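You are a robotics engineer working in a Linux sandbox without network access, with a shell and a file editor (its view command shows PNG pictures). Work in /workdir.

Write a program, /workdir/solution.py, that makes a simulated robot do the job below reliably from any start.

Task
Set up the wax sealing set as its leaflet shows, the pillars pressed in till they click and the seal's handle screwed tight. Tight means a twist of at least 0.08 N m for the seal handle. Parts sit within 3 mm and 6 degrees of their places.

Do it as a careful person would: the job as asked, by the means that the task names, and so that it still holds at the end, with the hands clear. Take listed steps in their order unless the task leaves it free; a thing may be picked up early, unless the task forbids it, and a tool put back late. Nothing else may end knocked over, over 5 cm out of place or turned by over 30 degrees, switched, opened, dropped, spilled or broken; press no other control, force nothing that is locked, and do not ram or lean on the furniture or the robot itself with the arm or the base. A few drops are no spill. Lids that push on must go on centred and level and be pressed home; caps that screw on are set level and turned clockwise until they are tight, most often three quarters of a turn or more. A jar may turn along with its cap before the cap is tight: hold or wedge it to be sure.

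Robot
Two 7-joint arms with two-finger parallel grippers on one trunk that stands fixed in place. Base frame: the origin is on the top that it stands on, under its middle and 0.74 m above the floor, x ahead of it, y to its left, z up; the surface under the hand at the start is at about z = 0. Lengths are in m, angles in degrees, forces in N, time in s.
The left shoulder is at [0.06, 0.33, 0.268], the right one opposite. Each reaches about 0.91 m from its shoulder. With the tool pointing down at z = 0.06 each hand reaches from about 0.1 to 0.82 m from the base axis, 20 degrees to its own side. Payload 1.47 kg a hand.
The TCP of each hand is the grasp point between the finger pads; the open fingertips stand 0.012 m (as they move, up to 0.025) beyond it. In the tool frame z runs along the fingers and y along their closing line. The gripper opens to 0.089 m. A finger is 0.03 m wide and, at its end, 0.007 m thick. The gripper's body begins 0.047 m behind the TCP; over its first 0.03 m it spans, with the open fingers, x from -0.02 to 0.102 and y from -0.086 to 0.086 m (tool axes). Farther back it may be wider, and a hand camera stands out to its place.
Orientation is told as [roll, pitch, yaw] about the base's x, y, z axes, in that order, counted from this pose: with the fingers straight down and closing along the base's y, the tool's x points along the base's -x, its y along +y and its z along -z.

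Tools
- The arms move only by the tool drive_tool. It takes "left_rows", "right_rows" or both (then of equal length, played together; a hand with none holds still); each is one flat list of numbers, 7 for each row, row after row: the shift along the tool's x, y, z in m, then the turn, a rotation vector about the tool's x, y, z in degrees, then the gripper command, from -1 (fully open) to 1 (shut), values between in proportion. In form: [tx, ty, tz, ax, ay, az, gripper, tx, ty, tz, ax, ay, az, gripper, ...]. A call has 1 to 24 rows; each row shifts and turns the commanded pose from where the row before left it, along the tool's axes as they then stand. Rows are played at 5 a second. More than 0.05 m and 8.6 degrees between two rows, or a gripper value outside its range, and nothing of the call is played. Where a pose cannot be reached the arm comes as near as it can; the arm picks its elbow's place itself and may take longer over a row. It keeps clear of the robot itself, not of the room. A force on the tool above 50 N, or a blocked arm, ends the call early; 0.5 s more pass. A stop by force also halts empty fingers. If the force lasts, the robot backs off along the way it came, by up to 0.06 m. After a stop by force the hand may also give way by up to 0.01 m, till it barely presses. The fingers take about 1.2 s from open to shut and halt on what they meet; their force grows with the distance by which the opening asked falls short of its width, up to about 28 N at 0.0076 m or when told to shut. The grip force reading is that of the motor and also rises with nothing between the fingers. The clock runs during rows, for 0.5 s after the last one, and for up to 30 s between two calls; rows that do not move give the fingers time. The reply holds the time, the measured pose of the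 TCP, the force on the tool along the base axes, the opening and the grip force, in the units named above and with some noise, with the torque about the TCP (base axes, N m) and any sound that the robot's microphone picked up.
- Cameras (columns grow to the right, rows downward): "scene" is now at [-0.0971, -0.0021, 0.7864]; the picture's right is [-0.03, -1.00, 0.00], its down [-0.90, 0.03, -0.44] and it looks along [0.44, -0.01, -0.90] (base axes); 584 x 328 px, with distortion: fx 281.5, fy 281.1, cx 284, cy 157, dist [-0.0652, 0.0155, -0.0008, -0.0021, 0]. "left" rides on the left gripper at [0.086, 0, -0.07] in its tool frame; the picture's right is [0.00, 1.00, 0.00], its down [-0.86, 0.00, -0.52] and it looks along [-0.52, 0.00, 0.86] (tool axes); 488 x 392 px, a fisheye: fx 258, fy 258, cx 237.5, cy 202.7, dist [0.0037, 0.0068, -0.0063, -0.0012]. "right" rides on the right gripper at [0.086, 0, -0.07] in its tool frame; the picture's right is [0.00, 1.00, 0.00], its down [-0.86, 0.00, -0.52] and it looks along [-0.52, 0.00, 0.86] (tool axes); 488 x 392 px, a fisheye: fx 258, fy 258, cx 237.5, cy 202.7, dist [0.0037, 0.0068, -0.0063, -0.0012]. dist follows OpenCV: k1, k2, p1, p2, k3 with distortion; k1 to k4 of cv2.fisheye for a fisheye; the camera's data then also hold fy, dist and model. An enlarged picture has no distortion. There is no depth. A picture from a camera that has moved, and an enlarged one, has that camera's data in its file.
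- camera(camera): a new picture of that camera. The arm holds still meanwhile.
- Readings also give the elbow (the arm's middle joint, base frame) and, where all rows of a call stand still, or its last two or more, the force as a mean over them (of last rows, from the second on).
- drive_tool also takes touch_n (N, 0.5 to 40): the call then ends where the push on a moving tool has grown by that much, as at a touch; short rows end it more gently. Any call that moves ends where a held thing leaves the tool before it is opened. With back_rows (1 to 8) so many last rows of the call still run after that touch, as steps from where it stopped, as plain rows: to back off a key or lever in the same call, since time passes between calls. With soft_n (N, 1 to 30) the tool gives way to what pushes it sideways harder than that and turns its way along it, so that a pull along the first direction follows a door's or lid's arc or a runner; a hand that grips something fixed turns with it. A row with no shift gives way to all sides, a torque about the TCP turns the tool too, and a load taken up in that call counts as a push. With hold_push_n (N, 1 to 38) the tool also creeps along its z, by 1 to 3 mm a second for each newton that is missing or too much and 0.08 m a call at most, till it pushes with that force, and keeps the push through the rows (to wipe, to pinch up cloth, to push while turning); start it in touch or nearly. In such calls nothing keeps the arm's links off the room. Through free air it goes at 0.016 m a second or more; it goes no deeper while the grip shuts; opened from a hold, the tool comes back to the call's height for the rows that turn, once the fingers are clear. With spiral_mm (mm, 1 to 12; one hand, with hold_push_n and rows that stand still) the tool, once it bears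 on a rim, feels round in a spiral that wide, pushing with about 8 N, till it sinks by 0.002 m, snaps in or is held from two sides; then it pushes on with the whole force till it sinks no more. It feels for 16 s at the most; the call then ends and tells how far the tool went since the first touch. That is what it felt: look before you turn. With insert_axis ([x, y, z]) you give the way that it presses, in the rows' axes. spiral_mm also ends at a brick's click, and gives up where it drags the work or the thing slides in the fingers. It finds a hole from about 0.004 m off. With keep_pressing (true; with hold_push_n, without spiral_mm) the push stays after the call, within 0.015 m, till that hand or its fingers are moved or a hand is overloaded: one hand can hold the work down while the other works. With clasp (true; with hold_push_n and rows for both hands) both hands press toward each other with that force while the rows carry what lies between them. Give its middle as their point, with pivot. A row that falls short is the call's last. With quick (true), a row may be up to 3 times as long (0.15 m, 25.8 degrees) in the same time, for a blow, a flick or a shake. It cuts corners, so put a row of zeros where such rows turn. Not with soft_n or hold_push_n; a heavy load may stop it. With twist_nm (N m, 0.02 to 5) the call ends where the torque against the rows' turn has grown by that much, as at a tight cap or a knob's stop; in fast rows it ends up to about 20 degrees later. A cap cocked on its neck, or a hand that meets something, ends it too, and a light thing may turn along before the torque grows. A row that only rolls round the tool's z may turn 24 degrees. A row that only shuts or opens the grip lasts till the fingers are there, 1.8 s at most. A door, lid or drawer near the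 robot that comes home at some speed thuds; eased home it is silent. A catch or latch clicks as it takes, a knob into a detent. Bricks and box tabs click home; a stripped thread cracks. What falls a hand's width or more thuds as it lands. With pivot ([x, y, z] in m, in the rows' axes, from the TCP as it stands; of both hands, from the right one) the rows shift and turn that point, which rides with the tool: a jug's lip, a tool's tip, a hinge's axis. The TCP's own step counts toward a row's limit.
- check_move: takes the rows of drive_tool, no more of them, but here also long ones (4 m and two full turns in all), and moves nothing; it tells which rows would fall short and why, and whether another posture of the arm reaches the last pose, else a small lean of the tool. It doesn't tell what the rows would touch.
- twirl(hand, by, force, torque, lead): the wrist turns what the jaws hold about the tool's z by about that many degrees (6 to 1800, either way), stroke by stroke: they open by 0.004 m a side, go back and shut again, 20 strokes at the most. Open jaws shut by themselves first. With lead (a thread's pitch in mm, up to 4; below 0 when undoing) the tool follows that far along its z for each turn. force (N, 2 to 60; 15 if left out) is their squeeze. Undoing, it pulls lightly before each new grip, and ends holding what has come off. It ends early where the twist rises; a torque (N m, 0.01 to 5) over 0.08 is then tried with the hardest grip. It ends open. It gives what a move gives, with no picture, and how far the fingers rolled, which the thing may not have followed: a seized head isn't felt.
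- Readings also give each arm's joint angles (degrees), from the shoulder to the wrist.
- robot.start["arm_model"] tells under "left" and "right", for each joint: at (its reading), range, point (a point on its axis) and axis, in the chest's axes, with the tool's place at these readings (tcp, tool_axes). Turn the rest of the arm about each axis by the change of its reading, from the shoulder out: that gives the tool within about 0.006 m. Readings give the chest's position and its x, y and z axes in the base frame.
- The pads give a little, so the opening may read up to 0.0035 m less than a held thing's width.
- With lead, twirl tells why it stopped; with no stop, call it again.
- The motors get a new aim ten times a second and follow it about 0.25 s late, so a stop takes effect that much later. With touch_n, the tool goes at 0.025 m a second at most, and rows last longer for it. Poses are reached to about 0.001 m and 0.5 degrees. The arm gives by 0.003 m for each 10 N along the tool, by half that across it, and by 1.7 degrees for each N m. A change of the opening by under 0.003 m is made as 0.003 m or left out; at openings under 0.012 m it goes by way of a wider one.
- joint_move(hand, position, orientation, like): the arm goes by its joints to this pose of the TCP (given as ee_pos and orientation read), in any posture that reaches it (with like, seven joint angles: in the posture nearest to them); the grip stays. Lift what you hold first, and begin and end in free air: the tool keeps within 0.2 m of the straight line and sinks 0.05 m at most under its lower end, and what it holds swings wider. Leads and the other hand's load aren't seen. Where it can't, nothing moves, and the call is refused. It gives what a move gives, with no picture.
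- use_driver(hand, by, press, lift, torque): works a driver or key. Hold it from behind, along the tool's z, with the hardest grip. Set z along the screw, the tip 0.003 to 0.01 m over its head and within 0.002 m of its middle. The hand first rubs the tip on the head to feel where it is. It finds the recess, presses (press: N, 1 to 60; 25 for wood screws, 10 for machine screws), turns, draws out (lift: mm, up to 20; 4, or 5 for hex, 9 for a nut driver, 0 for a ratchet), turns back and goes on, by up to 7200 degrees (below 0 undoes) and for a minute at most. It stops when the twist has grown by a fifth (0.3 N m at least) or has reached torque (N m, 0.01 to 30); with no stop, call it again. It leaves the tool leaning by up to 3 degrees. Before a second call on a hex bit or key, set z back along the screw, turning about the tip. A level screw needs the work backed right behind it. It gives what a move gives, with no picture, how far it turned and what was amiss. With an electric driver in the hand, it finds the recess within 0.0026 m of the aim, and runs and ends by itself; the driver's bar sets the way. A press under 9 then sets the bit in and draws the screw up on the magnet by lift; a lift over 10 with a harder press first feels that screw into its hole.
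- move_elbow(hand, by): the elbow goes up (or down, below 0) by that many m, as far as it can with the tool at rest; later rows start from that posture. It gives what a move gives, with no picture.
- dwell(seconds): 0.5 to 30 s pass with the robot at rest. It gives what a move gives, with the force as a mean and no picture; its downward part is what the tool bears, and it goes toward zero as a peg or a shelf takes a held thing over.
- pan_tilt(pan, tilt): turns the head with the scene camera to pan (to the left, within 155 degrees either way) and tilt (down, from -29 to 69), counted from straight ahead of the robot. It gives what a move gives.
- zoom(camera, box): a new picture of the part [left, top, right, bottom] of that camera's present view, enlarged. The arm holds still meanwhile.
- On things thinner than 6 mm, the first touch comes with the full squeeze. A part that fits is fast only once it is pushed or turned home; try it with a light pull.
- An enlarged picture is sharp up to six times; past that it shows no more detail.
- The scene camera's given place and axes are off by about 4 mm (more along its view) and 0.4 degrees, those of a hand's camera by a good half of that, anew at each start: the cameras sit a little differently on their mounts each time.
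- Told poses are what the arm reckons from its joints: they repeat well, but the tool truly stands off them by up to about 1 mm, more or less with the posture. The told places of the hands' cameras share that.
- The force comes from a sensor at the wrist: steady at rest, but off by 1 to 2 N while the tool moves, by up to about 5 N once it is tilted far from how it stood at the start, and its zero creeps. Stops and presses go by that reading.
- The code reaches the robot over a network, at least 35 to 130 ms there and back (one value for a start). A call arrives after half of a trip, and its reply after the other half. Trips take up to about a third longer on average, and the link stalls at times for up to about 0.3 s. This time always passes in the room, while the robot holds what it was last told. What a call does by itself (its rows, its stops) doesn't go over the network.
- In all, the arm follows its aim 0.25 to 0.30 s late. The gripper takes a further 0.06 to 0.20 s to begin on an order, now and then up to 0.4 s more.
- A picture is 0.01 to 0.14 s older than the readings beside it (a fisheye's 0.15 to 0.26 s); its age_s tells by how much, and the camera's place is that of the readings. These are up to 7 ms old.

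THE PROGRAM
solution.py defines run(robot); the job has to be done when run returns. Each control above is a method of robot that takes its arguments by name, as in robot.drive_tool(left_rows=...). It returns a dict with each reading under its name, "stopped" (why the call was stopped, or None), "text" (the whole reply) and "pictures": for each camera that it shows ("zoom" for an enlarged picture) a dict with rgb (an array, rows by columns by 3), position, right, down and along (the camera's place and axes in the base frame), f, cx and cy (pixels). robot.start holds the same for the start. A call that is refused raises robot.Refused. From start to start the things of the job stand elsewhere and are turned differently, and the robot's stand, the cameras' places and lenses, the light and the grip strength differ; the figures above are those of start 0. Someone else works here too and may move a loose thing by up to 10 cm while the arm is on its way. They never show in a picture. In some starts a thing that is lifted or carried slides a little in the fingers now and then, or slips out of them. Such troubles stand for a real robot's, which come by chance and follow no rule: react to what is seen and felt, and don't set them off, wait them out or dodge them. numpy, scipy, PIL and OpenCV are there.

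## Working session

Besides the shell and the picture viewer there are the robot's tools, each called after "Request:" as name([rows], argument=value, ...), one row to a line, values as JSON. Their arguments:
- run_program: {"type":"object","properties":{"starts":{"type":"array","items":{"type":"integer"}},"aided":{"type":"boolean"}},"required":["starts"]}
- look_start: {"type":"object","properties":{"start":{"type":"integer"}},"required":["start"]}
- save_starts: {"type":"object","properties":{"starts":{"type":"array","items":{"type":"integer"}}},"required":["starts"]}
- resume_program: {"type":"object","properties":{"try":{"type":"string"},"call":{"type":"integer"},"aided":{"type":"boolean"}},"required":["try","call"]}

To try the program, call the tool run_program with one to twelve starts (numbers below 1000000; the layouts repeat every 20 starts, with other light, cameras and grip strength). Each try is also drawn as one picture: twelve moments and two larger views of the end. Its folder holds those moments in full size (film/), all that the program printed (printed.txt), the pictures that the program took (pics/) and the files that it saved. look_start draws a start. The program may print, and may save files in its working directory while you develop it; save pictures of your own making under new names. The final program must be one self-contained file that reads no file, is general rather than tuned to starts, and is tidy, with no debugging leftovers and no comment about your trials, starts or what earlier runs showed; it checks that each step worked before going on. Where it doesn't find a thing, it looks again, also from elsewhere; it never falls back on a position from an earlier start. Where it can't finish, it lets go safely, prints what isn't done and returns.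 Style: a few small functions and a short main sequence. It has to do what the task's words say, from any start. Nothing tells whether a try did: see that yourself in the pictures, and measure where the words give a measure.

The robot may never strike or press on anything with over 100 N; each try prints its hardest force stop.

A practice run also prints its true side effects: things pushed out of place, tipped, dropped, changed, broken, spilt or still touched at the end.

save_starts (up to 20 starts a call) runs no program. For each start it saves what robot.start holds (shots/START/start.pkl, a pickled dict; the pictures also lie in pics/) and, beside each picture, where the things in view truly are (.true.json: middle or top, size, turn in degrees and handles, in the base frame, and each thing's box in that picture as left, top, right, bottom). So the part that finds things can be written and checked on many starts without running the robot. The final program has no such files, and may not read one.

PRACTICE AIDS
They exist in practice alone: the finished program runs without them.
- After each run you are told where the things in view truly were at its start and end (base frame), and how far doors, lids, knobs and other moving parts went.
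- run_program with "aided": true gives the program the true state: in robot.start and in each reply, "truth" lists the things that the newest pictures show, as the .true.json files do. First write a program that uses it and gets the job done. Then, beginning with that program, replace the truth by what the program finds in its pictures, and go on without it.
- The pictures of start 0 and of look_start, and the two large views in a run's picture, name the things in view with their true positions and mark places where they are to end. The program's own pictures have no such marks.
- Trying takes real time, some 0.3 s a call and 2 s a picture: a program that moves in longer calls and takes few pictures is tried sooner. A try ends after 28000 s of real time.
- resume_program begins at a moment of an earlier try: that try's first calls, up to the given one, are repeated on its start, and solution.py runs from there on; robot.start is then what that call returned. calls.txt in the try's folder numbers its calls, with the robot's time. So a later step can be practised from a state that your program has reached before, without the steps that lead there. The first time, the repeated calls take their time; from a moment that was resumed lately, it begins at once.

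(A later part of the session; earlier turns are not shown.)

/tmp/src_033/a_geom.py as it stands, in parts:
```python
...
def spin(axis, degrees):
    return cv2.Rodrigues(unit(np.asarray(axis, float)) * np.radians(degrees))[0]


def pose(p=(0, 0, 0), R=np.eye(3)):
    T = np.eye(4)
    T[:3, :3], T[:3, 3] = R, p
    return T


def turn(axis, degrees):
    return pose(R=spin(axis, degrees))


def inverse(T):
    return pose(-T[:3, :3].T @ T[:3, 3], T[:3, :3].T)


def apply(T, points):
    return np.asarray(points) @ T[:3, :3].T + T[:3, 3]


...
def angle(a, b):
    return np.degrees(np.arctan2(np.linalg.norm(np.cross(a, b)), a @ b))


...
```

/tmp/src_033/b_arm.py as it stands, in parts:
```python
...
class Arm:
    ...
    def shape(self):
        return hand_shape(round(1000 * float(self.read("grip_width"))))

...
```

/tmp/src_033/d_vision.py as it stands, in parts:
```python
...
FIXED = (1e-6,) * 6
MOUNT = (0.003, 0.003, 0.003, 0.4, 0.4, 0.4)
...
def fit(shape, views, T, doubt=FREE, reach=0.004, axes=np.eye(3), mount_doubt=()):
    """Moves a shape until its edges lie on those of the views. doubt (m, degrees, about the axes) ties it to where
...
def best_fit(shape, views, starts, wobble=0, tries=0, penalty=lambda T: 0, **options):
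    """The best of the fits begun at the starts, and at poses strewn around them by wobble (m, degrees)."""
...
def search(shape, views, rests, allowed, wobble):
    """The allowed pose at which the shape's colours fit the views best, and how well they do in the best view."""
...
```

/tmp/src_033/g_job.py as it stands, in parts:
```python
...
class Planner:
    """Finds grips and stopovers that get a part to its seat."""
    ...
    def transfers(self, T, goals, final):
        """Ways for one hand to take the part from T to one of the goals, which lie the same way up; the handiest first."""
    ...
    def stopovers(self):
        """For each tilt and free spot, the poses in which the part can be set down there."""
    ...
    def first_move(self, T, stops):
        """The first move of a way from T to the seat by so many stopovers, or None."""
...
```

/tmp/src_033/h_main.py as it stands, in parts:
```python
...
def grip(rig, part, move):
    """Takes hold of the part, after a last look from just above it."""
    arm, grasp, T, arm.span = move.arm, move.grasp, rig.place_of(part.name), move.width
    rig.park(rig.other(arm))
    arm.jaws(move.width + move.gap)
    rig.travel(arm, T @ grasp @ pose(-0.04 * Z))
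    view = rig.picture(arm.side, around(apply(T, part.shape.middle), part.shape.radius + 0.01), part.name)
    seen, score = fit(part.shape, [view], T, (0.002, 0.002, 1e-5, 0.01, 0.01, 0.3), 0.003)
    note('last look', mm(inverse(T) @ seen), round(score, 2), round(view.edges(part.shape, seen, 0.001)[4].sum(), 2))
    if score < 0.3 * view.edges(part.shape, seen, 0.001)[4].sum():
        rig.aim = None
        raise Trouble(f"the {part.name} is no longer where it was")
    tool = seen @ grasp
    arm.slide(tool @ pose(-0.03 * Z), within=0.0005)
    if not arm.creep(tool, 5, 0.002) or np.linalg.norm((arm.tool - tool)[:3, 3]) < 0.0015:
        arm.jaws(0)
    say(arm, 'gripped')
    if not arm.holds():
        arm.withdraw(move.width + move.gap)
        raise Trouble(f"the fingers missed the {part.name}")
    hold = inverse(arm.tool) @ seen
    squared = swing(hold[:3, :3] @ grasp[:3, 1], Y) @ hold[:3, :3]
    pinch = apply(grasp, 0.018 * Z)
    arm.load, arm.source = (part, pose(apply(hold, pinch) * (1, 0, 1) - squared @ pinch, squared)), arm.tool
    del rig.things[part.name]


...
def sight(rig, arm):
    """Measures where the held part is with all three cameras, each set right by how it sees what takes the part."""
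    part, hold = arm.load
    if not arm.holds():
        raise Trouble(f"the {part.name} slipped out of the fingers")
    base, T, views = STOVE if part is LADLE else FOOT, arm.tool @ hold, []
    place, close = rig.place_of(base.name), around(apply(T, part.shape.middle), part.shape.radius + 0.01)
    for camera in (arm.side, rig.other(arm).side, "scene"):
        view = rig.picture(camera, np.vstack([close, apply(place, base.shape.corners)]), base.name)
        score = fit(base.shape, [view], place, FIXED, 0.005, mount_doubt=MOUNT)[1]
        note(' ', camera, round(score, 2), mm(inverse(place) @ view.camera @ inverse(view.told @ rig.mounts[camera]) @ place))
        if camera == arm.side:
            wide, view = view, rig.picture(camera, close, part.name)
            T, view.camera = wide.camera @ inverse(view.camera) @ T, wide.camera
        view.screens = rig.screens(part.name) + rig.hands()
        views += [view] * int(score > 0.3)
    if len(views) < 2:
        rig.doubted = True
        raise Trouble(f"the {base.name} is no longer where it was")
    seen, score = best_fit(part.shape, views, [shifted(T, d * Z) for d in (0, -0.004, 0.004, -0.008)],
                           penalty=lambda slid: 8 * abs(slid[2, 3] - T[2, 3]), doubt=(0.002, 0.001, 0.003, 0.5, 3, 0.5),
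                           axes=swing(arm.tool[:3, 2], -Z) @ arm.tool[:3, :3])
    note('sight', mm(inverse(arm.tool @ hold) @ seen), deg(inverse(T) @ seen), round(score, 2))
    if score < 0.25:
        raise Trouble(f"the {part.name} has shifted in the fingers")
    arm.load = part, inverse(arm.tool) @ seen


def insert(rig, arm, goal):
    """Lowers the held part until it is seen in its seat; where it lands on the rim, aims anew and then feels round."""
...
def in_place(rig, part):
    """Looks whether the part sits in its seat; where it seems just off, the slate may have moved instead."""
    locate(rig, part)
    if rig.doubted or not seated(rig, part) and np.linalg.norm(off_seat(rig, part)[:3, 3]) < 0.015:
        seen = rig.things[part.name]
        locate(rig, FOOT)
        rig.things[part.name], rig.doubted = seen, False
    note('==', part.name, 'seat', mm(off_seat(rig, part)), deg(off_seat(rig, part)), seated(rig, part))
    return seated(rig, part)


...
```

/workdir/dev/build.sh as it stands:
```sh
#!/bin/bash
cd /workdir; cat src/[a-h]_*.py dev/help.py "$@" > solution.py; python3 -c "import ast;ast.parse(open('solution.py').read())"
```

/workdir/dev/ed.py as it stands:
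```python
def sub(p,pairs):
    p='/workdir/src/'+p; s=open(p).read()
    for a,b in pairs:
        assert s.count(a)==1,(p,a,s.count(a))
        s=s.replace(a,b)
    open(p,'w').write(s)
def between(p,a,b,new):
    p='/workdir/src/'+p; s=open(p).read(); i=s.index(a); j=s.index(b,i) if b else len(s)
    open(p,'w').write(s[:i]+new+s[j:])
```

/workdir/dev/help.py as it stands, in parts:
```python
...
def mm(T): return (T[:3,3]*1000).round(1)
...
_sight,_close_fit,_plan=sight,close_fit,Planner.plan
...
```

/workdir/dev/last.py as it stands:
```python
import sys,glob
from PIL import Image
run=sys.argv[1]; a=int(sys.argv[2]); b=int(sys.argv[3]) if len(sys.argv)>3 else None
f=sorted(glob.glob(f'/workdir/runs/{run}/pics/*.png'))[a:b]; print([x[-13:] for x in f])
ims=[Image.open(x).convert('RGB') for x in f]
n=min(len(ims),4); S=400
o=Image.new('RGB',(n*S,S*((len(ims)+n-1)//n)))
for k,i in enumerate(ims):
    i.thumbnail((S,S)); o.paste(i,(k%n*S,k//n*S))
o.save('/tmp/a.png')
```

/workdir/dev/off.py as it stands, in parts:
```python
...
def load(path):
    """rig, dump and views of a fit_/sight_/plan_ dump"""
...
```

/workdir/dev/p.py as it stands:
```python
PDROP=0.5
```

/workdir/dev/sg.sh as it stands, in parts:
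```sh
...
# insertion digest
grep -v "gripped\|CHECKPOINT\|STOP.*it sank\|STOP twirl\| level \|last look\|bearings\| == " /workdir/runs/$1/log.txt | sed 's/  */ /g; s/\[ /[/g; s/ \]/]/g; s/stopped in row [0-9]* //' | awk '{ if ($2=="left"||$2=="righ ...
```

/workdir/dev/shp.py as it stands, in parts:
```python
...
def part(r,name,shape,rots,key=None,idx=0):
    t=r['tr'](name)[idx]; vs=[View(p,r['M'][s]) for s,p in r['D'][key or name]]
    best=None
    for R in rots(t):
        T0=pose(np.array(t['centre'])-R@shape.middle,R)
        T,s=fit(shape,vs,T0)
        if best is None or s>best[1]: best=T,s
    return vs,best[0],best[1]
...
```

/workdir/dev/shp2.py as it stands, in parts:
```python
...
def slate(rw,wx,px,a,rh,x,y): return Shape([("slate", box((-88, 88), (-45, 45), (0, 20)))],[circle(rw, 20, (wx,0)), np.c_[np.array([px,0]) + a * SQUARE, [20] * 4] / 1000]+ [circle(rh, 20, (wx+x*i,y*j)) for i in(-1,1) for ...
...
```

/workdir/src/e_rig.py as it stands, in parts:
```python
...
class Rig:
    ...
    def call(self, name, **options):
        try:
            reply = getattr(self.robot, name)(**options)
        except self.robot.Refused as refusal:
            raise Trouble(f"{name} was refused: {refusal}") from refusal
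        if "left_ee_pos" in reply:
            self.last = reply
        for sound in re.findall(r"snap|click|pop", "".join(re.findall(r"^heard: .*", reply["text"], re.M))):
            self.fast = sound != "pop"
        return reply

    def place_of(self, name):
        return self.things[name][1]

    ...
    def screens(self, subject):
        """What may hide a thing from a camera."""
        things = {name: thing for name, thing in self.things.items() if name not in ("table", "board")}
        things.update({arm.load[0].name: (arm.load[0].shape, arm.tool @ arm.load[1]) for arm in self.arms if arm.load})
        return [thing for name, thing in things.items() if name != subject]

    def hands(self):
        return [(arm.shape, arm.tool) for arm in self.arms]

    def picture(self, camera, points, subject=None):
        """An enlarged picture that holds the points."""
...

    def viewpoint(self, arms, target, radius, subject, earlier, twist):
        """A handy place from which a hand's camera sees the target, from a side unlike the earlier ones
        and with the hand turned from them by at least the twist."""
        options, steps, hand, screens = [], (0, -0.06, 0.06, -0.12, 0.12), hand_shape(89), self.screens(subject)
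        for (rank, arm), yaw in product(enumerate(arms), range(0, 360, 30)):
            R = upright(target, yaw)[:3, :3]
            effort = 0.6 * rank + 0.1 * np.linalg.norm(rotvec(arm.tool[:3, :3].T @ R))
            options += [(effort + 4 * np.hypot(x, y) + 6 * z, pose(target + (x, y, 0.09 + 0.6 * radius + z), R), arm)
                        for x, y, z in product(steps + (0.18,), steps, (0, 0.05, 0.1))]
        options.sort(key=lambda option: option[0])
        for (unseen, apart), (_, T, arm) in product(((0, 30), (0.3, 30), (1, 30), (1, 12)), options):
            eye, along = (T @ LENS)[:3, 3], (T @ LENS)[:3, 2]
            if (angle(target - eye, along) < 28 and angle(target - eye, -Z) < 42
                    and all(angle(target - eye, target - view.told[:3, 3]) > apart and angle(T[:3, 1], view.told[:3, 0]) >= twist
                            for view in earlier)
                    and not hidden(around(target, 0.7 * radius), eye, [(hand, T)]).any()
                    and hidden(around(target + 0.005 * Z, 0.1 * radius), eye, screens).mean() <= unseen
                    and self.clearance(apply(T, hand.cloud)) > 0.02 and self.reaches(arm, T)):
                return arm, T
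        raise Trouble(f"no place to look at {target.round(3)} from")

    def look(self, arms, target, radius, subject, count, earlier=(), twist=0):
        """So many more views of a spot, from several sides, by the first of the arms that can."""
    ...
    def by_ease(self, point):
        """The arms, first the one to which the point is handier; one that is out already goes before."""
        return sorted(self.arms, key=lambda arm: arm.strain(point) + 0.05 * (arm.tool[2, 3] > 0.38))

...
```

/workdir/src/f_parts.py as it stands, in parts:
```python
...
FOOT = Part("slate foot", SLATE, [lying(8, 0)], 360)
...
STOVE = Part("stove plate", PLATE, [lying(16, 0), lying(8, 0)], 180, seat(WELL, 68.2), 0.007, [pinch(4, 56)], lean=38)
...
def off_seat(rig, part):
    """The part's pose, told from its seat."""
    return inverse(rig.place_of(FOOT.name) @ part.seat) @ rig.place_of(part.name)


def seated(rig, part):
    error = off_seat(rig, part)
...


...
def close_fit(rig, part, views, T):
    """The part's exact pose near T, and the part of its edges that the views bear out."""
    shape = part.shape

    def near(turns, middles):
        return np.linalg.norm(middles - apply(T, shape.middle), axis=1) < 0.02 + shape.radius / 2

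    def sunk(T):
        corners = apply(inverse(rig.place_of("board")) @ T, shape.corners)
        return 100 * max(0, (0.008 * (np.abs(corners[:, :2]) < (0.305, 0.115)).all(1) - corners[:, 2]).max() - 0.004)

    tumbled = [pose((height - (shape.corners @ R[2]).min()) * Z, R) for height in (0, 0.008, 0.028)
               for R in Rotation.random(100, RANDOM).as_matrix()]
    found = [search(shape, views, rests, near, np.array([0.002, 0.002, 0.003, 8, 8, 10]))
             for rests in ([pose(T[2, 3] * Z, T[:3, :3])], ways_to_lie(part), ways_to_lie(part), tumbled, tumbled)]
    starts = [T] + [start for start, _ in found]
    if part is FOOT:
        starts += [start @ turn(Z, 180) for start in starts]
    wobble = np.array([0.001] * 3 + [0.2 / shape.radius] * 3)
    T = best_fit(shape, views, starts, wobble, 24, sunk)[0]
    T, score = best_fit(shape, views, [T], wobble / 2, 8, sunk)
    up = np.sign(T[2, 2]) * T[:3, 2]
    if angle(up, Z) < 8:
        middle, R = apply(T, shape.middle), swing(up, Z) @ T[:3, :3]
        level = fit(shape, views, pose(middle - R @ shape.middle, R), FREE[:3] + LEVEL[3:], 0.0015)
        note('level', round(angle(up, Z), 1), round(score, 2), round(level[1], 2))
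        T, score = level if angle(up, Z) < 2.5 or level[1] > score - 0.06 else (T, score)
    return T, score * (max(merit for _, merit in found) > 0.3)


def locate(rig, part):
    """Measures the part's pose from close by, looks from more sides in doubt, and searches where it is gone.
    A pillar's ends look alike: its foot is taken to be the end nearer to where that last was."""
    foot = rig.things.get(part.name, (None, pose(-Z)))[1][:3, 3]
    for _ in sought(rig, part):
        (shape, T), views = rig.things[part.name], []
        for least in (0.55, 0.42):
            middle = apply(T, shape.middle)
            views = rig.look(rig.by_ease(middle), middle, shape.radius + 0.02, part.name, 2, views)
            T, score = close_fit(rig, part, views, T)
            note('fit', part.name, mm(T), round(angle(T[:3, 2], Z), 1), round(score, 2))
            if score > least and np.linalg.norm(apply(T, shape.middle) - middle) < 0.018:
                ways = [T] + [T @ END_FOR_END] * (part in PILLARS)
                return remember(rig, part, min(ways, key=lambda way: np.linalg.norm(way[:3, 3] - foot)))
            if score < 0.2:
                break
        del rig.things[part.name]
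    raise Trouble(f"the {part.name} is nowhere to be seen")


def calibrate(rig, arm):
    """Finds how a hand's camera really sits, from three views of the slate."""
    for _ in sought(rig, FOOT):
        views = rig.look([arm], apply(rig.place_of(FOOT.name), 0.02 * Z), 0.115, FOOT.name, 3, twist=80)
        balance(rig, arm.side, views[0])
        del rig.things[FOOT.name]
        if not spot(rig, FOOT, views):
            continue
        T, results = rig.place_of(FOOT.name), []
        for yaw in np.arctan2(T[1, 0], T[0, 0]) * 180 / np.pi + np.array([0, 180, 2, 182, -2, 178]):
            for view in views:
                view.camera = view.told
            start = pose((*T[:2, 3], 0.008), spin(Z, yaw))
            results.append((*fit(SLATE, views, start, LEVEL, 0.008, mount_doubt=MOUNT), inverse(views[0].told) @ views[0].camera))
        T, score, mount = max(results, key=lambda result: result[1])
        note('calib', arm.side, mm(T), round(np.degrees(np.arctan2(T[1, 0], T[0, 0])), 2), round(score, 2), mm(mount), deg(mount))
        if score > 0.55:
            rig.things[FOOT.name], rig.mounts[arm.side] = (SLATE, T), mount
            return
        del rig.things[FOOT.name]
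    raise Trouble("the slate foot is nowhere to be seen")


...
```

```bash
cd /workdir && python3 - <<'EOF'
import sys; sys.path.insert(0,'dev')
from ed import *
sub('e_rig.py',[
('''    def viewpoint(self, arms''','''    def anchor(self, view, name):
        """Sets a view's camera right by how it sees a known thing; tells how well it does."""
        (shape, T), screens, view.screens = self.things[name], view.screens, self.screens(name) + self.hands()
        score, view.screens = fit(shape, [view], T, FIXED, 0.006, mount_doubt=MOUNT)[1], screens
        return score

    def viewpoint(self, arms'''),
('''        for sound in re.findall(r"snap|click|pop", "".join(re.findall(r"^heard: .*", reply["text"], re.M))):
            self.fast = sound != "pop"
''','''        self.fast |= bool(re.search(r"^heard: .*(snap|click)", reply["text"], re.M))
''')])
sub('f_parts.py',[
('''        corners = apply(inverse(rig.place_of("board")) @ T, shape.corners)
        return 100 * max(0, (0.008 * (np.abs(corners[:, :2]) < (0.305, 0.115)).all(1) - corners[:, 2]).max() - 0.004)
''','''        depths = [0.004]
        for name, top in (("table", 0), ("board", 0.008), (FOOT.name, 0.014))[:2 if part is FOOT else 3]:
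            corners = apply(inverse(rig.place_of(name)) @ T, shape.corners)
            depths += list(top - corners[(np.abs(corners) < rig.things[name][0].corners.max(0) - 0.005)[:, :2].all(1), 2])
        return 100 * (max(depths) - 0.004)
'''),
('''        starts += [start @ turn(Z, 180) for start in starts]
''','''        starts += [start @ turn(Z, 180) for start in starts]
    if part in (FOOT, STOVE):
        starts = [start if start[2, 2] > 0 else start @ pose(2 * shape.middle, spin(X, 180)) for start in starts]
'''),
('''def locate(rig, part):
    """Measures the part's pose from close by, looks from more sides in doubt, and searches where it is gone.
''','''def locate(rig, part, anchored=False):
    """Measures the part's pose from close by, or against the slate; looks from more sides in doubt, and searches where it is gone.
'''),
('''            views = rig.look(rig.by_ease(middle), middle, shape.radius + 0.02, part.name, 2, views)
''','''            views = rig.look(rig.by_ease(middle), middle, 0.1 if anchored else shape.radius + 0.02, part.name, 2, views)
            for view in views[-2:] * anchored:
                rig.anchor(view, FOOT.name)
'''),
('if score > 0.55:\n            rig.things[FOOT.name], rig.mounts','if score > 0.45:\n            rig.things[FOOT.name], rig.mounts'),
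])
sub('g_job.py',[])
sub('h_main.py',[
('''        view = rig.picture(camera, np.vstack([close, apply(place, base.shape.corners)]), base.name)
        score = fit(base.shape, [view], place, FIXED, 0.005, mount_doubt=MOUNT)[1]
''','''        view = rig.picture(camera, np.vstack([close, apply(place, base.shape.corners)]), part.name)
        score = rig.anchor(view, base.name)
'''),
('''        view.screens = rig.screens(part.name) + rig.hands()
''',''),
('''    """Looks whether the part sits in its seat; where it seems just off, the slate may have moved instead."""
    locate(rig, part)
    if rig.doubted or not seated(rig, part) and np.linalg.norm(off_seat(rig, part)[:3, 3]) < 0.015:
        seen = rig.things[part.name]
        locate(rig, FOOT)
        rig.things[part.name], rig.doubted = seen, False
''','''    """Looks whether the part sits in its seat; where it seems just off, measures it once more against the slate."""
    if rig.doubted:
        locate(rig, FOOT)
        rig.doubted = False
    locate(rig, part)
    if not seated(rig, part) and np.linalg.norm(off_seat(rig, part)[:3, 3]) < 0.015:
        locate(rig, FOOT)
        locate(rig, part, anchored=True)
'''),
]) if 0 else None
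EOF
grep -n "def sight\|def in_place\|def grip\|^class Planner" src/*.py
```

```text
src/g_job.py:52:class Planner:
src/h_main.py:5:def grip(rig, part, move):
src/h_main.py:38:def sight(rig, arm):
src/h_main.py:181:def in_place(rig, part):
```

```bash
cd /workdir && python3 - <<'EOF'
import sys; sys.path.insert(0,'dev')
from ed import *
sub('h_main.py',[
('''        view = rig.picture(camera, np.vstack([close, apply(place, base.shape.corners)]), base.name)
        score = fit(base.shape, [view], place, FIXED, 0.005, mount_doubt=MOUNT)[1]
''','''        view = rig.picture(camera, np.vstack([close, apply(place, base.shape.corners)]), part.name)
        score = rig.anchor(view, base.name)
'''),
('''        view.screens = rig.screens(part.name) + rig.hands()
''',''),
('''    """Looks whether the part sits in its seat; where it seems just off, the slate may have moved instead."""
    locate(rig, part)
    if rig.doubted or not seated(rig, part) and np.linalg.norm(off_seat(rig, part)[:3, 3]) < 0.015:
        seen = rig.things[part.name]
        locate(rig, FOOT)
        rig.things[part.name], rig.doubted = seen, False
''','''    """Looks whether the part sits in its seat; where it seems just off, measures it once more against the slate."""
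    if rig.doubted:
        locate(rig, FOOT)
        rig.doubted = False
    locate(rig, part)
    if not seated(rig, part) and np.linalg.norm(off_seat(rig, part)[:3, 3]) < 0.015:
        locate(rig, FOOT)
        locate(rig, part, anchored=True)
'''),
('''    seen, score = fit(part.shape, [view], T, (0.002, 0.002, 1e-5, 0.01, 0.01, 0.3), 0.003)
''','''    seen, score = best_fit(part.shape, [view], [T], np.array([0.002, 0.002, 0, 0, 0, 0]), 8,
                           lambda near: 20 * np.linalg.norm((near - T)[:3, 3]), doubt=(0.002, 0.002, 1e-5, 0.01, 0.01, 0.3), reach=0.003)
'''),
])
EOF
sed -i 's/if score < 0.3 \* view.edges/if score < 0.25 * view.edges/' src/h_main.py; cat dev/drops.py; dev/build.sh dev/none.py; cat > dev/u2.py <<'EOF'
import sys; sys.path.insert(0,'/workdir/dev')
from off import *
np.set_printoptions(suppress=True,linewidth=200)
for f in sys.argv[1:]:
    g,D,vs,part=load('/workdir/runs/'+f)
    T,sc=D['result']; t0=time.time()
    T2,s2=S._close_fit(g,part,vs,D['prior'])
    print(f,part.name,'old',mm(T),round(angle(T[:3,2],Z),1),round(sc,2),'new',mm(T2),round(angle(T2[:3,2],Z),1),round(s2,2),round(time.time()-t0,1))
EOF
python3 dev/u2.py 033_start14/fit_355.pkl 033_start14/fit_367.pkl 033_start17/fit_488.pkl 033_start17/fit_164.pkl 033_start17/fit_559.pkl 033_start17/fit_548.pkl 033_start17/fit_81.pkl
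```

```text
# test harness: lets go of the first carry of some parts on the way
import os
_drive,_carry=Arm.drive,carry
DROP={}; HR=np.random.default_rng(int(time.time()*1000)%100000+os.getpid())
def drive(self,path):
    if self.load and DROP.get(self.load[0].name)==1 and len(path)>3 and np.hypot(*(path[-1]-path[0])[:2,3])>0.03:
        DROP[self.load[0].name]=0
        k=int(HR.integers(0,max(1,len(path)*0.8)))
        rows,last=[],self.tool
        for i,T in enumerate((path+[path[-1]]*4)[:min(k+4,24)]):
            st=inverse(last)@T; rows+=[*st[:3,3],*np.degrees(rotvec(st[:3,:3])),self.grip if i<k else 1-2*(self.span+0.008)/OPEN]; last=T
        self.grip=rows[-1]
        self.rig.call('drive_tool',**{self.side+'_rows':[float(v) for v in rows]})
        note('DROPPED',self.load[0].name,self.read('ee_pos'))
        raise Trouble('test drop')
    return _drive(self,path)
Arm.drive=drive
for p in PARTS: DROP[p.name]=int(HR.random()<PDROP)
033_start14/fit_355.pkl stove plate old [272.2 -87.8  83.4] 180.0 0.62 new [272.2 -87.9  75.4] 0.0 0.58 4.3
033_start14/fit_367.pkl stove plate old [275.  -89.1  83.6] 180.0 0.76 new [275.1 -89.3  76. ] 0.0 0.78 4.5
033_start17/fit_488.pkl die old [ 324.5 -131.    24.4] 0.0 0.78 new [ 324.5 -131.    24.4] 0.0 0.78 2.9
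033_start17/fit_164.pkl pillar 2 old [487.2 116.4   7.1] 90.3 0.81 new [485.7 178.4   6.8] 89.7 0.81 2.4
033_start17/fit_559.pkl slate foot old [323.8 -75.9   8.2] 0.0 0.77 new [323.8 -75.9   8.2] 0.0 0.77 5.6
033_start17/fit_548.pkl handle old [ 323.8 -131.6   38.9] 0.0 0.69 new [ 323.8 -131.6   38.9] 0.0 0.68 4.3
033_start17/fit_81.pkl tea light old [324.3 -41.1  24. ] 0.0 0.95 new [324.3 -41.1  24. ] 0.0 0.95 2.4
```

```bash
cd /workdir && dev/build.sh dev/p.py dev/drops.py
```

```text
(no output)
```

Request:
run_program(starts=[0,5,8,13])

```text
start 0: the program ran to its end; ended at 1502 s after 673 calls; force stops 0; side effects: none; picture: runs/035_start0/film.png
truly, at the start (base frame, m): slate foot middle [0.27, 0.006, 0.018], turned -92.0 degrees; tea light middle [0.174, -0.065, 0.016], turned 78.0 degrees; stove plate middle [0.257, 0.241, 0.02], turned -92.0 degrees; melting spoon middle [0.394, -0.027, 0.015], turned 100.0 degrees; seal die middle [0.198, -0.214, 0.02], turned -129.0 degrees; brass pillar middle [0.357, 0.274, 0.046], turned -92.0 degrees; brass pillar middle [0.356, 0.229, 0.046], turned -92.0 degrees; brass pillar middle [0.355, 0.184, 0.046], turned -92.0 degrees; brass pillar middle [0.354, 0.139, 0.046], turned -92.0 degrees; seal handle middle [0.212, -0.288, 0.019], turned 165.0 degrees; sealing leaflet middle [0.558, 0.049, 0.133], turned -89.0 degrees; sealing project board middle [0.29, 0.006, 0.012], turned -92.0 degrees; painting cloth middle [0.311, 0.507, 0.02], its own corners [[0.293, 0.504, 0.001], [0.252, 0.426, 0.007], [0.356, 0.477, 0.001], [0.405, 0.613, 0.018]], 29% lying open
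truly, at the end (base frame, m): slate foot middle [0.27, 0.006, 0.018], turned -92.0 degrees; tea light middle [0.271, 0.041, 0.031], turned 7.0 degrees; stove plate middle [0.264, 0.243, 0.02], turned -105.0 degrees; melting spoon middle [0.395, -0.027, 0.015], turned 95.0 degrees; seal die middle [0.198, -0.214, 0.02], turned -129.0 degrees; brass pillar middle [0.357, 0.274, 0.046], turned -92.0 degrees; brass pillar middle [0.253, 0.073, 0.052], turned -171.0 degrees; brass pillar middle [0.291, 0.072, 0.052], turned -125.0 degrees; brass pillar middle [0.251, 0.009, 0.052], turned 33.0 degrees; seal handle middle [0.212, -0.288, 0.019], turned 165.0 degrees; painting cloth middle [0.311, 0.507, 0.02], its own corners [[0.293, 0.504, 0.001], [0.252, 0.426, 0.007], [0.356, 0.477, 0.001], [0.405, 0.613, 0.018]], 29% lying open
putting in the tea light: test drop; trying again
putting in the pillar 1: test drop; trying again
putting in the pillar 1: the fingers missed the pillar 1; trying again
putting in the pillar 1: the fingers missed the pillar 1; trying again
putting in the pillar 2: test drop; trying again
putting in the pillar 3: test drop; trying again
putting in the pillar 3: pillar 3 does not click with this end down; trying again
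putting in the pillar 3: the pillar 3 can't be gripped where it lies; trying again
putting in the pillar 3: the pillar 3 can't be gripped where it lies; trying again
putting in the pillar 3: the pillar 3 can't be gripped where it lies; trying again
putting in the pillar 3: the pillar 3 can't be gripped where it lies; trying again
putting in the pillar 3: the pillar 3 can't be gripped where it lies; trying again
putting in the pillar 3: the pillar 3 can't be gripped where it lies; trying again
putting in the pillar 3: the pillar 3 can't be gripped where it lies; trying again
putting in the pillar 3: the pillar 3 can't be gripped where it lies; trying again
putting in the pillar 3: the pillar 3 can't be gripped where it lies; trying again
putting in the pillar 3: the pillar 3 can't be gripped where it lies; trying again
putting in the pillar 3: the pillar 3 can't be gripped where it lies; trying again
putting in the pillar 3: the pillar 3 can't be gripped where it lies; trying again
Gave up, as putting in the pillar 3 did not work out. Not done: pillar 3, pillar 4, stove plate, spoon, die, handle

start 5: the program ran to its end; ended at 578 s after 240 calls; force stops 0; side effects: none; picture: runs/035_start5/film.png
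truly, at the start (base frame, m): slate foot middle [0.288, 0.094, 0.018], turned -9.0 degrees; tea light middle [0.234, 0.197, 0.016], turned -85.0 degrees; stove plate middle [0.254, 0.31, 0.02], turned -90.0 degrees; melting spoon middle [0.374, -0.134, 0.015], turned 170.0 degrees; seal die middle [0.204, -0.096, 0.02], turned -9.0 degrees; brass pillar middle [0.354, 0.346, 0.046], turned -90.0 degrees; brass pillar middle [0.354, 0.301, 0.046], turned -90.0 degrees; brass pillar middle [0.354, 0.256, 0.046], turned -90.0 degrees; brass pillar middle [0.354, 0.211, 0.046], turned -90.0 degrees; seal handle middle [0.18, -0.041, 0.019], turned -89.0 degrees; sealing leaflet middle [0.548, 0.063, 0.133], turned -90.0 degrees; painting cloth middle [0.311, 0.557, 0.02], its own corners [[0.293, 0.554, 0.001], [0.252, 0.476, 0.007], [0.356, 0.527, 0.001], [0.406, 0.663, 0.018]], 29% lying open; sealing project board middle [0.294, 0.076, 0.012], turned -90.0 degrees; address label middle [0.287, 0.782, 0.075], turned -90.0 degrees; label feeder middle [0.325, 0.782, 0.038], turned -90.0 degrees
truly, at the end (base frame, m): slate foot middle [0.288, 0.094, 0.018], turned -9.0 degrees; tea light middle [0.304, 0.157, 0.027], turned -10.0 degrees; stove plate middle [0.254, 0.31, 0.02], turned -90.0 degrees; melting spoon middle [0.374, -0.134, 0.015], turned 170.0 degrees; seal die middle [0.204, -0.096, 0.02], turned -9.0 degrees; brass pillar middle [0.354, 0.346, 0.046], turned -90.0 degrees; brass pillar middle [0.354, 0.301, 0.046], turned -90.0 degrees; brass pillar middle [0.354, 0.256, 0.046], turned -90.0 degrees; brass pillar middle [0.354, 0.211, 0.046], turned -90.0 degrees; seal handle middle [0.18, -0.041, 0.019], turned -89.0 degrees; painting cloth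 middle [0.311, 0.557, 0.02], its own corners [[0.293, 0.554, 0.001], [0.252, 0.476, 0.007], [0.356, 0.527, 0.001], [0.406, 0.663, 0.018]], 29% lying open
putting in the tea light: test drop; trying again
putting in the tea light: the tea light can't be gripped where it lies; trying again
putting in the tea light: the tea light can't be gripped where it lies; trying again
putting in the tea light: the tea light can't be gripped where it lies; trying again
putting in the tea light: the tea light can't be gripped where it lies; trying again
putting in the tea light: the tea light can't be gripped where it lies; trying again
putting in the tea light: the tea light can't be gripped where it lies; trying again
putting in the tea light: the tea light can't be gripped where it lies; trying again
putting in the tea light: the tea light can't be gripped where it lies; trying again
putting in the tea light: the tea light can't be gripped where it lies; trying again
putting in the tea light: the tea light can't be gripped where it lies; trying again
putting in the tea light: the tea light can't be gripped where it lies; trying again
putting in the tea light: the tea light can't be gripped where it lies; trying again
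putting in the tea light: the tea light can't be gripped where it lies; trying again
putting in the tea light: the tea light can't be gripped where it lies; trying again
putting in the tea light: the tea light can't be gripped where it lies; trying again
Gave up, as putting in the tea light did not work out. Not done: tea light, pillar 1, pillar 2, pillar 3, pillar 4, stove plate, spoon, die, handle

start 8: the program ran to its end; ended at 989 s after 355 calls; force stops 0; side effects: none; picture: runs/035_start8/film.png
truly, at the start (base frame, m): slate foot middle [0.324, -0.024, 0.018], turned -90.0 degrees; tea light middle [0.312, 0.298, 0.013], turned -151.0 degrees; stove plate middle [0.304, 0.21, 0.02], turned -90.0 degrees; melting spoon middle [0.404, -0.224, 0.023], turned -90.0 degrees; seal die middle [0.211, -0.11, 0.016], turned -119.0 degrees; brass pillar middle [0.404, 0.246, 0.046], turned -90.0 degrees; brass pillar middle [0.404, 0.201, 0.046], turned -90.0 degrees; brass pillar middle [0.404, 0.156, 0.046], turned -90.0 degrees; brass pillar middle [0.404, 0.111, 0.046], turned -90.0 degrees; seal handle middle [0.289, -0.412, 0.011], turned -124.0 degrees; address label middle [0.337, 0.682, 0.075], turned -90.0 degrees; label feeder middle [0.375, 0.682, 0.038], turned -90.0 degrees; sealing leaflet middle [0.591, -0.049, 0.133], turned -90.0 degrees; teal tape gun middle [0.308, 0.821, 0.029], turned 2.0 degrees; sealing project board middle [0.344, -0.024, 0.012], turned -90.0 degrees; painting cloth middle [0.361, 0.457, 0.02], its own corners [[0.343, 0.454, 0.001], [0.302, 0.376, 0.007], [0.406, 0.427, 0.001], [0.456, 0.563, 0.018]], 29% lying open
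truly, at the end (base frame, m): slate foot middle [0.324, -0.024, 0.018], turned -90.0 degrees; tea light middle [0.324, 0.01, 0.031], turned 142.0 degrees; stove plate middle [0.304, 0.211, 0.02], turned -91.0 degrees; melting spoon middle [0.404, -0.224, 0.023], turned -90.0 degrees; seal die middle [0.211, -0.11, 0.016], turned -119.0 degrees; brass pillar middle [0.404, 0.246, 0.046], turned -90.0 degrees; brass pillar middle [0.404, 0.201, 0.046], turned -90.0 degrees; brass pillar middle [0.305, 0.042, 0.052], turned -102.0 degrees; brass pillar middle [0.404, 0.111, 0.046], turned -90.0 degrees; seal handle middle [0.289, -0.412, 0.011], turned -124.0 degrees; painting cloth middle [0.361, 0.457, 0.02], its own corners [[0.343, 0.454, 0.001], [0.302, 0.376, 0.007], [0.406, 0.427, 0.001], [0.456, 0.563, 0.018]], 29% lying open
putting in the tea light: test drop; trying again
putting in the pillar 1: test drop; trying again
putting in the pillar 1: pillar 1 does not click with this end down; trying again
putting in the pillar 1: the pillar 1 can't be gripped where it lies; trying again
putting in the pillar 1: the pillar 1 can't be gripped where it lies; trying again
putting in the pillar 1: the pillar 1 can't be gripped where it lies; trying again
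putting in the pillar 1: the pillar 1 can't be gripped where it lies; trying again
putting in the pillar 1: the pillar 1 can't be gripped where it lies; trying again
putting in the pillar 1: the pillar 1 can't be gripped where it lies; trying again
putting in the pillar 1: the pillar 1 can't be gripped where it lies; trying again
putting in the pillar 1: the pillar 1 can't be gripped where it lies; trying again
putting in the pillar 1: the pillar 1 can't be gripped where it lies; trying again
putting in the pillar 1: the pillar 1 can't be gripped where it lies; trying again
putting in the pillar 1: the pillar 1 can't be gripped where it lies; trying again
putting in the pillar 1: the pillar 1 can't be gripped where it lies; trying again
Gave up, as putting in the pillar 1 did not work out. Not done: pillar 1, pillar 2, pillar 3, pillar 4, stove plate, spoon, die, handle

start 13: the program ran to its end; ended at 1151 s after 500 calls; force stops 0; side effects: none; picture: runs/035_start13/film.png
truly, at the start (base frame, m): slate foot middle [0.276, 0.06, 0.018], turned 172.0 degrees; tea light middle [0.2, -0.066, 0.016], turned -45.0 degrees; stove plate middle [0.204, 0.31, 0.02], turned -90.0 degrees; melting spoon middle [0.304, -0.124, 0.023], turned -90.0 degrees; seal die middle [0.175, -0.204, 0.02], turned 54.0 degrees; brass pillar middle [0.304, 0.346, 0.046], turned -90.0 degrees; brass pillar middle [0.304, 0.301, 0.046], turned -90.0 degrees; brass pillar middle [0.304, 0.256, 0.046], turned -90.0 degrees; brass pillar middle [0.304, 0.211, 0.046], turned -90.0 degrees; seal handle middle [0.148, 0.039, 0.019], turned -24.0 degrees; sealing leaflet middle [0.495, 0.096, 0.133], turned -93.0 degrees; painting cloth middle [0.261, 0.557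, 0.02], its own corners [[0.243, 0.554, 0.001], [0.202, 0.476, 0.007], [0.306, 0.527, 0.001], [0.355, 0.663, 0.018]], 29% lying open; sealing project board middle [0.244, 0.076, 0.012], turned -90.0 degrees
truly, at the end (base frame, m): slate foot middle [0.276, 0.06, 0.018], turned 172.0 degrees; tea light middle [0.31, 0.055, 0.031], turned 26.0 degrees; stove plate middle [0.204, 0.31, 0.02], turned -90.0 degrees; melting spoon middle [0.304, -0.124, 0.023], turned -90.0 degrees; seal die middle [0.175, -0.204, 0.02], turned 54.0 degrees; brass pillar middle [0.304, 0.346, 0.046], turned -90.0 degrees; brass pillar middle [0.281, 0.079, 0.052], turned 95.0 degrees; brass pillar middle [0.339, 0.032, 0.052], turned -86.0 degrees; brass pillar middle [0.344, 0.07, 0.052], turned 67.0 degrees; seal handle middle [0.147, 0.037, 0.019], turned -76.0 degrees; sealing leaflet middle [0.495, 0.096, 0.133], turned -93.0 degrees; painting cloth middle [0.261, 0.557, 0.02], its own corners [[0.243, 0.554, 0.001], [0.202, 0.476, 0.007], [0.306, 0.527, 0.001], [0.355, 0.663, 0.018]], 29% lying open
putting in the tea light: test drop; trying again
putting in the pillar 3: test drop; trying again
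putting in the pillar 3: the left hand was stopped: stopped in row 5 (left hand): the held thing left the tool; the commanded pose is now the measured one; trying again
putting in the pillar 3: pillar 3 does not click with this end down; trying again
putting in the pillar 3: the pillar 3 can't be gripped where it lies; trying again
putting in the pillar 3: the pillar 3 can't be gripped where it lies; trying again
putting in the pillar 3: the pillar 3 can't be gripped where it lies; trying again
putting in the pillar 3: the pillar 3 can't be gripped where it lies; trying again
putting in the pillar 3: the pillar 3 can't be gripped where it lies; trying again
putting in the pillar 3: the pillar 3 can't be gripped where it lies; trying again
putting in the pillar 3: the pillar 3 can't be gripped where it lies; trying again
putting in the pillar 3: the pillar 3 can't be gripped where it lies; trying again
putting in the pillar 3: the pillar 3 can't be gripped where it lies; trying again
putting in the pillar 3: the pillar 3 can't be gripped where it lies; trying again
Gave up, as putting in the pillar 3 did not work out. Not done: pillar 3, pillar 4, stove plate, spoon, die, handle
```

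```bash
cd /workdir; for s in 0 8 13; do echo "== $s"; grep -n "DROPPED\|TROUBLE\|pressed\|\] plan\|\] fit pillar" runs/035_start$s/log.txt | sed 's/  */ /g' | cut -c1-140 | head -42; done; grep "fit tea\|DROPPED" runs/035_start5/log.txt | head -5
```

```text
== 0
9:[47] plan left True [-0. 0. 31.2] [ 0. 0. 180.] 0.038 0.018 [271.6 39. 23. ]
12:[56] DROPPED tea light [0.2642 0.0289 0.0809]
13:[56] TROUBLE putting in the tea light test drop
18:[77] plan right True [-0. 0. 31.2] [ 0. 0. -15.] 0.038 0.018 [271.6 39. 23. ]
37:[115] fit pillar 1 [357.6 228.1 15.5] 0.0 0.69
39:[115] plan left True [-0. 0. 59.] [ 0. 0. 135.] 0.012 0.018 [253.6 71.6 21.9]
42:[125] DROPPED pillar 1 [0.3197 0.1705 0.1464]
43:[125] TROUBLE putting in the pillar 1 test drop
44:[134] fit pillar 1 [375.6 178.2 64.1] 140.4 0.22
45:[139] fit pillar 1 [356. 177.1 23.9] 9.7 0.27
46:[151] fit pillar 1 [263. 104.7 15.1] 89.8 0.76
48:[151] plantime 13
49:[151] plan right False [-21.3 -5.7 30.9] [ 119.3 15.7 -119.3] 0.012 0.005 [ 360. -282.5 13.9]
52:[161] TROUBLE putting in the pillar 1 the fingers missed the pillar 1
53:[173] fit pillar 1 [324.6 113.9 13.4] 89.6 0.76
55:[173] plantime 11
56:[173] plan right False [-21.3 -5.7 18.1] [ 11.8 -89.4 11.8] 0.012 0.005 [ 360. -282.5 13.9]
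59:[180] TROUBLE putting in the pillar 1 the fingers missed the pillar 1
60:[191] fit pillar 1 [263.3 104.8 14.5] 89.8 0.8
62:[191] plantime 12
63:[191] plan right False [-24.2 -6.5 45.1] [ 8.8 -67.1 13.2] 0.012 0.005 [ 360. -282.5 13.9]
66:[215] fit pillar 1 [ 360.4 -283.3 14.3] 90.2 0.79
68:[215] plan left True [-23.7 0. 51.4] [ 0. -45. 0.] 0.012 0.018 [253.6 71.6 21.9]
89:[262] fit pillar 1 [253.7 71.4 83.7] 180.0 0.76
92:[278] pressed 11 [ 0.2 -3.1 26.6] [-0.3 -0.5 1.5] True
95:[288] fit pillar 2 [356.5 182.7 15.7] 0.0 0.67
97:[288] plan left True [ 0. -0. 59.] [ 0. 0. 180.] 0.012 0.018 [291.6 70.4 22. ]
100:[299] DROPPED pillar 2 [0.3236 0.1269 0.1469]
101:[299] TROUBLE putting in the pillar 2 test drop
102:[309] fit pillar 2 [353. 92.1 14.5] 90.2 0.81
103:[314] fit pillar 2 [353. 91.9 14.2] 90.2 0.81
105:[314] plan right False [-20. 0. 11.1] [-127.3 0. 127.3] 0.012 0.01 [ 360. -282.5 13.9]
108:[342] fit pillar 2 [ 360.2 -285.2 13.9] 90.1 0.74
110:[342] plan left True [-23.7 0. 51.4] [ 0. -45. 0.] 0.012 0.018 [291.6 70.4 22. ]
125:[376] fit pillar 2 [292. 70.5 23. ] 0.0 0.77
128:[389] pressed 8 [-1.6 0.8 20.8] [0.2 0.5 1.4] True
131:[395] fit pillar 3 [354.6 137.8 15.1] 0.0 0.79
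133:[395] plan left True [ 0. 0. 59.] [ 0. 0. 60.] 0.012 0.018 [251.7 7.6 22. ]
136:[406] DROPPED pillar 3 [0.2513 0.0076 0.1608]
137:[406] TROUBLE putting in the pillar 3 test drop
138:[415] fit pillar 3 [257.2 5.7 39.5] 95.8 0.0
139:[430] fit pillar 3 [445. -35.3 3.2] 62.4 0.79
== 8
8:[45] plan left True [-6.1 0. 31.2] [ 0. 0. 180.] 0.038 0.018 [324.6 10.4 23. ]
11:[56] DROPPED tea light [0.316 0.1207 0.0928]
12:[56] TROUBLE putting in the tea light test drop
17:[76] plan left True [ 0. 0. 31.2] [ 0. 0. 90.] 0.038 0.018 [324.6 10.4 23. ]
36:[118] fit pillar 1 [404.3 156.4 76.3] 180.0 0.82
38:[118] plan left True [-0. 0. 59.] [ 0. 0. -45.] 0.012 0.018 [305.5 42.4 22. ]
41:[128] DROPPED pillar 1 [0.3049 0.0422 0.1146]
42:[128] TROUBLE putting in the pillar 1 test drop
43:[139] fit pillar 1 [344.4 51.3 39.3] 88.0 0.0
44:[152] fit pillar 1 [240.7 135.9 14.2] 90.2 0.74
46:[152] plan right False [-20. 0. 17.9] [-127.3 0. 127.3] 0.012 0.018 [ 314.3 -212.1 13.8]
49:[173] fit pillar 1 [ 314.6 -212.3 14. ] 89.2 0.67
51:[173] plan left True [-23.7 0. 51.4] [ 0. -45. 0.] 0.012 0.018 [305.5 42.4 22. ]
66:[205] fit pillar 1 [305.8 42.8 21.1] 0.0 0.76
68:[225] pressed 16 [-2.9 3.5 42.3] [-0.1 0.5 0.4] False
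69:[226] TROUBLE putting in the pillar 1 pillar 1 does not click with this end down
71:[236] fit pillar 1 [305.7 41.9 83.8] 180.0 0.66
73:[236] plantime 26
74:[236] TROUBLE putting in the pillar 1 the pillar 1 can't be gripped where it lies
76:[247] fit pillar 1 [306.2 41.9 82.9] 180.0 0.57
78:[247] plantime 37
79:[247] TROUBLE putting in the pillar 1 the pillar 1 can't be gripped where it lies
81:[258] fit pillar 1 [305.8 42.1 84.1] 180.0 0.71
83:[258] plantime 32
84:[258] TROUBLE putting in the pillar 1 the pillar 1 can't be gripped where it lies
86:[269] fit pillar 1 [306.3 42.3 84.2] 180.0 0.65
88:[269] plantime 31
89:[269] TROUBLE putting in the pillar 1 the pillar 1 can't be gripped where it lies
91:[279] fit pillar 1 [305.8 42. 83.4] 180.0 0.71
93:[279] plantime 28
94:[279] TROUBLE putting in the pillar 1 the pillar 1 can't be gripped where it lies
96:[290] fit pillar 1 [306.3 41.9 83.6] 180.0 0.64
98:[290] plantime 37
99:[290] TROUBLE putting in the pillar 1 the pillar 1 can't be gripped where it lies
101:[300] fit pillar 1 [305.6 42.1 84. ] 180.0 0.72
103:[300] plantime 27
104:[300] TROUBLE putting in the pillar 1 the pillar 1 can't be gripped where it lies
106:[311] fit pillar 1 [306. 42. 83.4] 180.0 0.64
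108:[311] plantime 32
109:[311] TROUBLE putting in the pillar 1 the pillar 1 can't be gripped where it lies
111:[321] fit pillar 1 [305.8 42. 84.1] 180.0 0.7
113:[321] plantime 31
== 13
9:[45] plan left True [ 0. 0. 31.2] [ 0. 0. 75.] 0.038 0.018 [310.6 56. 23. ]
12:[54] DROPPED tea light [0.2691 0.0085 0.0813]
13:[54] TROUBLE putting in the tea light test drop
19:[73] plan left True [-0. 0. 31.2] [ 0. 0. 105.] 0.038 0.01 [310.6 56. 23. ]
38:[121] fit pillar 1 [304.6 211.5 15.8] 0.0 0.78
40:[121] plan left True [-0. -0. 59.] [ -0. -0. -165.] 0.012 0.018 [344.9 70.5 22. ]
55:[153] fit pillar 1 [345.1 70.5 22.7] 0.0 0.69
58:[163] pressed 5 [-0.5 -0.7 11.4] [ 0.1 -0.4 1. ] True
61:[173] fit pillar 2 [304.8 256.5 15.6] 0.0 0.71
63:[173] plan left True [ 0. -0. 59.] [ 0. 0. 165.] 0.012 0.018 [339.7 32.9 22. ]
78:[205] fit pillar 2 [339.5 32.5 22.9] 0.0 0.74
81:[221] pressed 11 [-3.1 2.1 27.3] [-0.4 0.1 1.2] True
84:[230] fit pillar 3 [304.4 301.6 15.7] 0.0 0.84
86:[230] plan left True [ 0. -0. 59.] [ 0. 0. 150.] 0.012 0.018 [281.5 79.2 22. ]
89:[241] DROPPED pillar 3 [0.2904 0.1741 0.1161]
90:[241] TROUBLE putting in the pillar 3 test drop
91:[251] fit pillar 3 [303.7 224.8 46.8] 135.6 -0.05
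92:[267] fit pillar 3 [296.9 206.9 28.7] 90.1 0.84
94:[267] plan left False [-22. 0. 51.] [ -0. -90. -0.] 0.012 0.018 [125.3 -42.9 13.9]
97:[289] fit pillar 3 [125.8 -39.9 14.7] 89.6 0.82
99:[289] plan left True [-23.7 0. 51.4] [ 0. -45. 0.] 0.012 0.018 [281.5 79.2 22. ]
103:[300] TROUBLE putting in the pillar 3 the left hand was stopped: stopped in row 5 (left hand): the held thing left the tool; the command
104:[309] fit pillar 3 [196.6 -18.1 14.8] 90.3 0.84
106:[309] plan left False [-22.2 0. 44. ] [ 0. -82.5 0. ] 0.012 0.018 [140.8 -69.8 13.9]
109:[328] fit pillar 3 [173. -15.3 14.9] 89.9 0.72
111:[328] plan left True [-23.7 0. 51.4] [ 0. -45. 0.] 0.012 0.018 [281.5 79.2 22. ]
126:[361] fit pillar 3 [281.3 79. 21.7] 0.0 0.79
128:[382] pressed 15 [-2.7 3.1 43. ] [ 0.6 1.7 -0. ] False
129:[383] TROUBLE putting in the pillar 3 pillar 3 does not click with this end down
131:[395] fit pillar 3 [281.4 78.4 82.4] 180.0 0.71
133:[395] plantime 26
134:[395] TROUBLE putting in the pillar 3 the pillar 3 can't be gripped where it lies
136:[406] fit pillar 3 [282. 78.8 83.3] 180.0 0.78
138:[406] plantime 27
139:[406] TROUBLE putting in the pillar 3 the pillar 3 can't be gripped where it lies
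141:[416] fit pillar 3 [281.3 78.7 82.5] 180.0 0.78
143:[416] plantime 32
144:[416] TROUBLE putting in the pillar 3 the pillar 3 can't be gripped where it lies
146:[427] fit pillar 3 [281.9 78.4 82.4] 180.0 0.69
148:[427] plantime 24
149:[427] TROUBLE putting in the pillar 3 the pillar 3 can't be gripped where it lies
151:[439] fit pillar 3 [281.4 78.8 82.7] 180.0 0.81
[45] fit tea light [233.7 195.9   8.5] 0.0 0.76
[54] DROPPED tea light [0.2513 0.1142 0.0802]
[64] fit tea light [257.7 104.3  18.6] 9.1 -0.02
[78] fit tea light [ 117.3 -305.    27.4] 130.8 0.32
[82] fit tea light [ 100.7 -298.3   19.7] 129.5 0.14
```

```bash
cd /workdir && cat > dev/u4.py <<'EOF'
import sys; sys.path.insert(0,'/workdir/dev')
from off import *
from collections import Counter
np.set_printoptions(suppress=True,linewidth=200,precision=3)
g,D,vs,part=load('/workdir/runs/035_start8/plan_236.pkl')
P=Planner(g,part); T=g.place_of(part.name); print(T); print(P.spots, len(g.shunned))
for goals in P.stopovers():
    ms=list(islice(P.transfers(T,goals,False),40)); print(goals[0][:3,3],len(goals),len(ms))
    for m in ms[:3]: print('  ',m.arm.side,mm(m.grasp),m.goal[:3,2],bool(P.first_move(m.goal,0)))
EOF
python3 dev/u4.py; python3 dev/last.py 035_start5 -12 -8
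```

```text
[[ 0.689  0.725 -0.     0.306]
 [ 0.725 -0.689 -0.     0.042]
 [-0.     0.    -1.     0.084]
 [ 0.     0.     0.     1.   ]]
[array([ 0.314, -0.181,  0.008]), array([ 0.434, -0.016,  0.008]), array([ 0.434, -0.076,  0.008]), array([ 0.36 , -0.331,  0.008]), array([ 0.314, -0.241,  0.008]), array([ 0.269, -0.211,  0.008])] 2
[ 0.283 -0.181  0.014] 12 0
[ 0.403 -0.016  0.014] 12 0
[ 0.403 -0.076  0.014] 12 0
[ 0.329 -0.331  0.014] 12 0
[ 0.283 -0.241  0.014] 12 0
[ 0.238 -0.211  0.014] 12 0
['/225_zoom.png', '/227_zoom.png', '/233_zoom.png', '/237_zoom.png']
```

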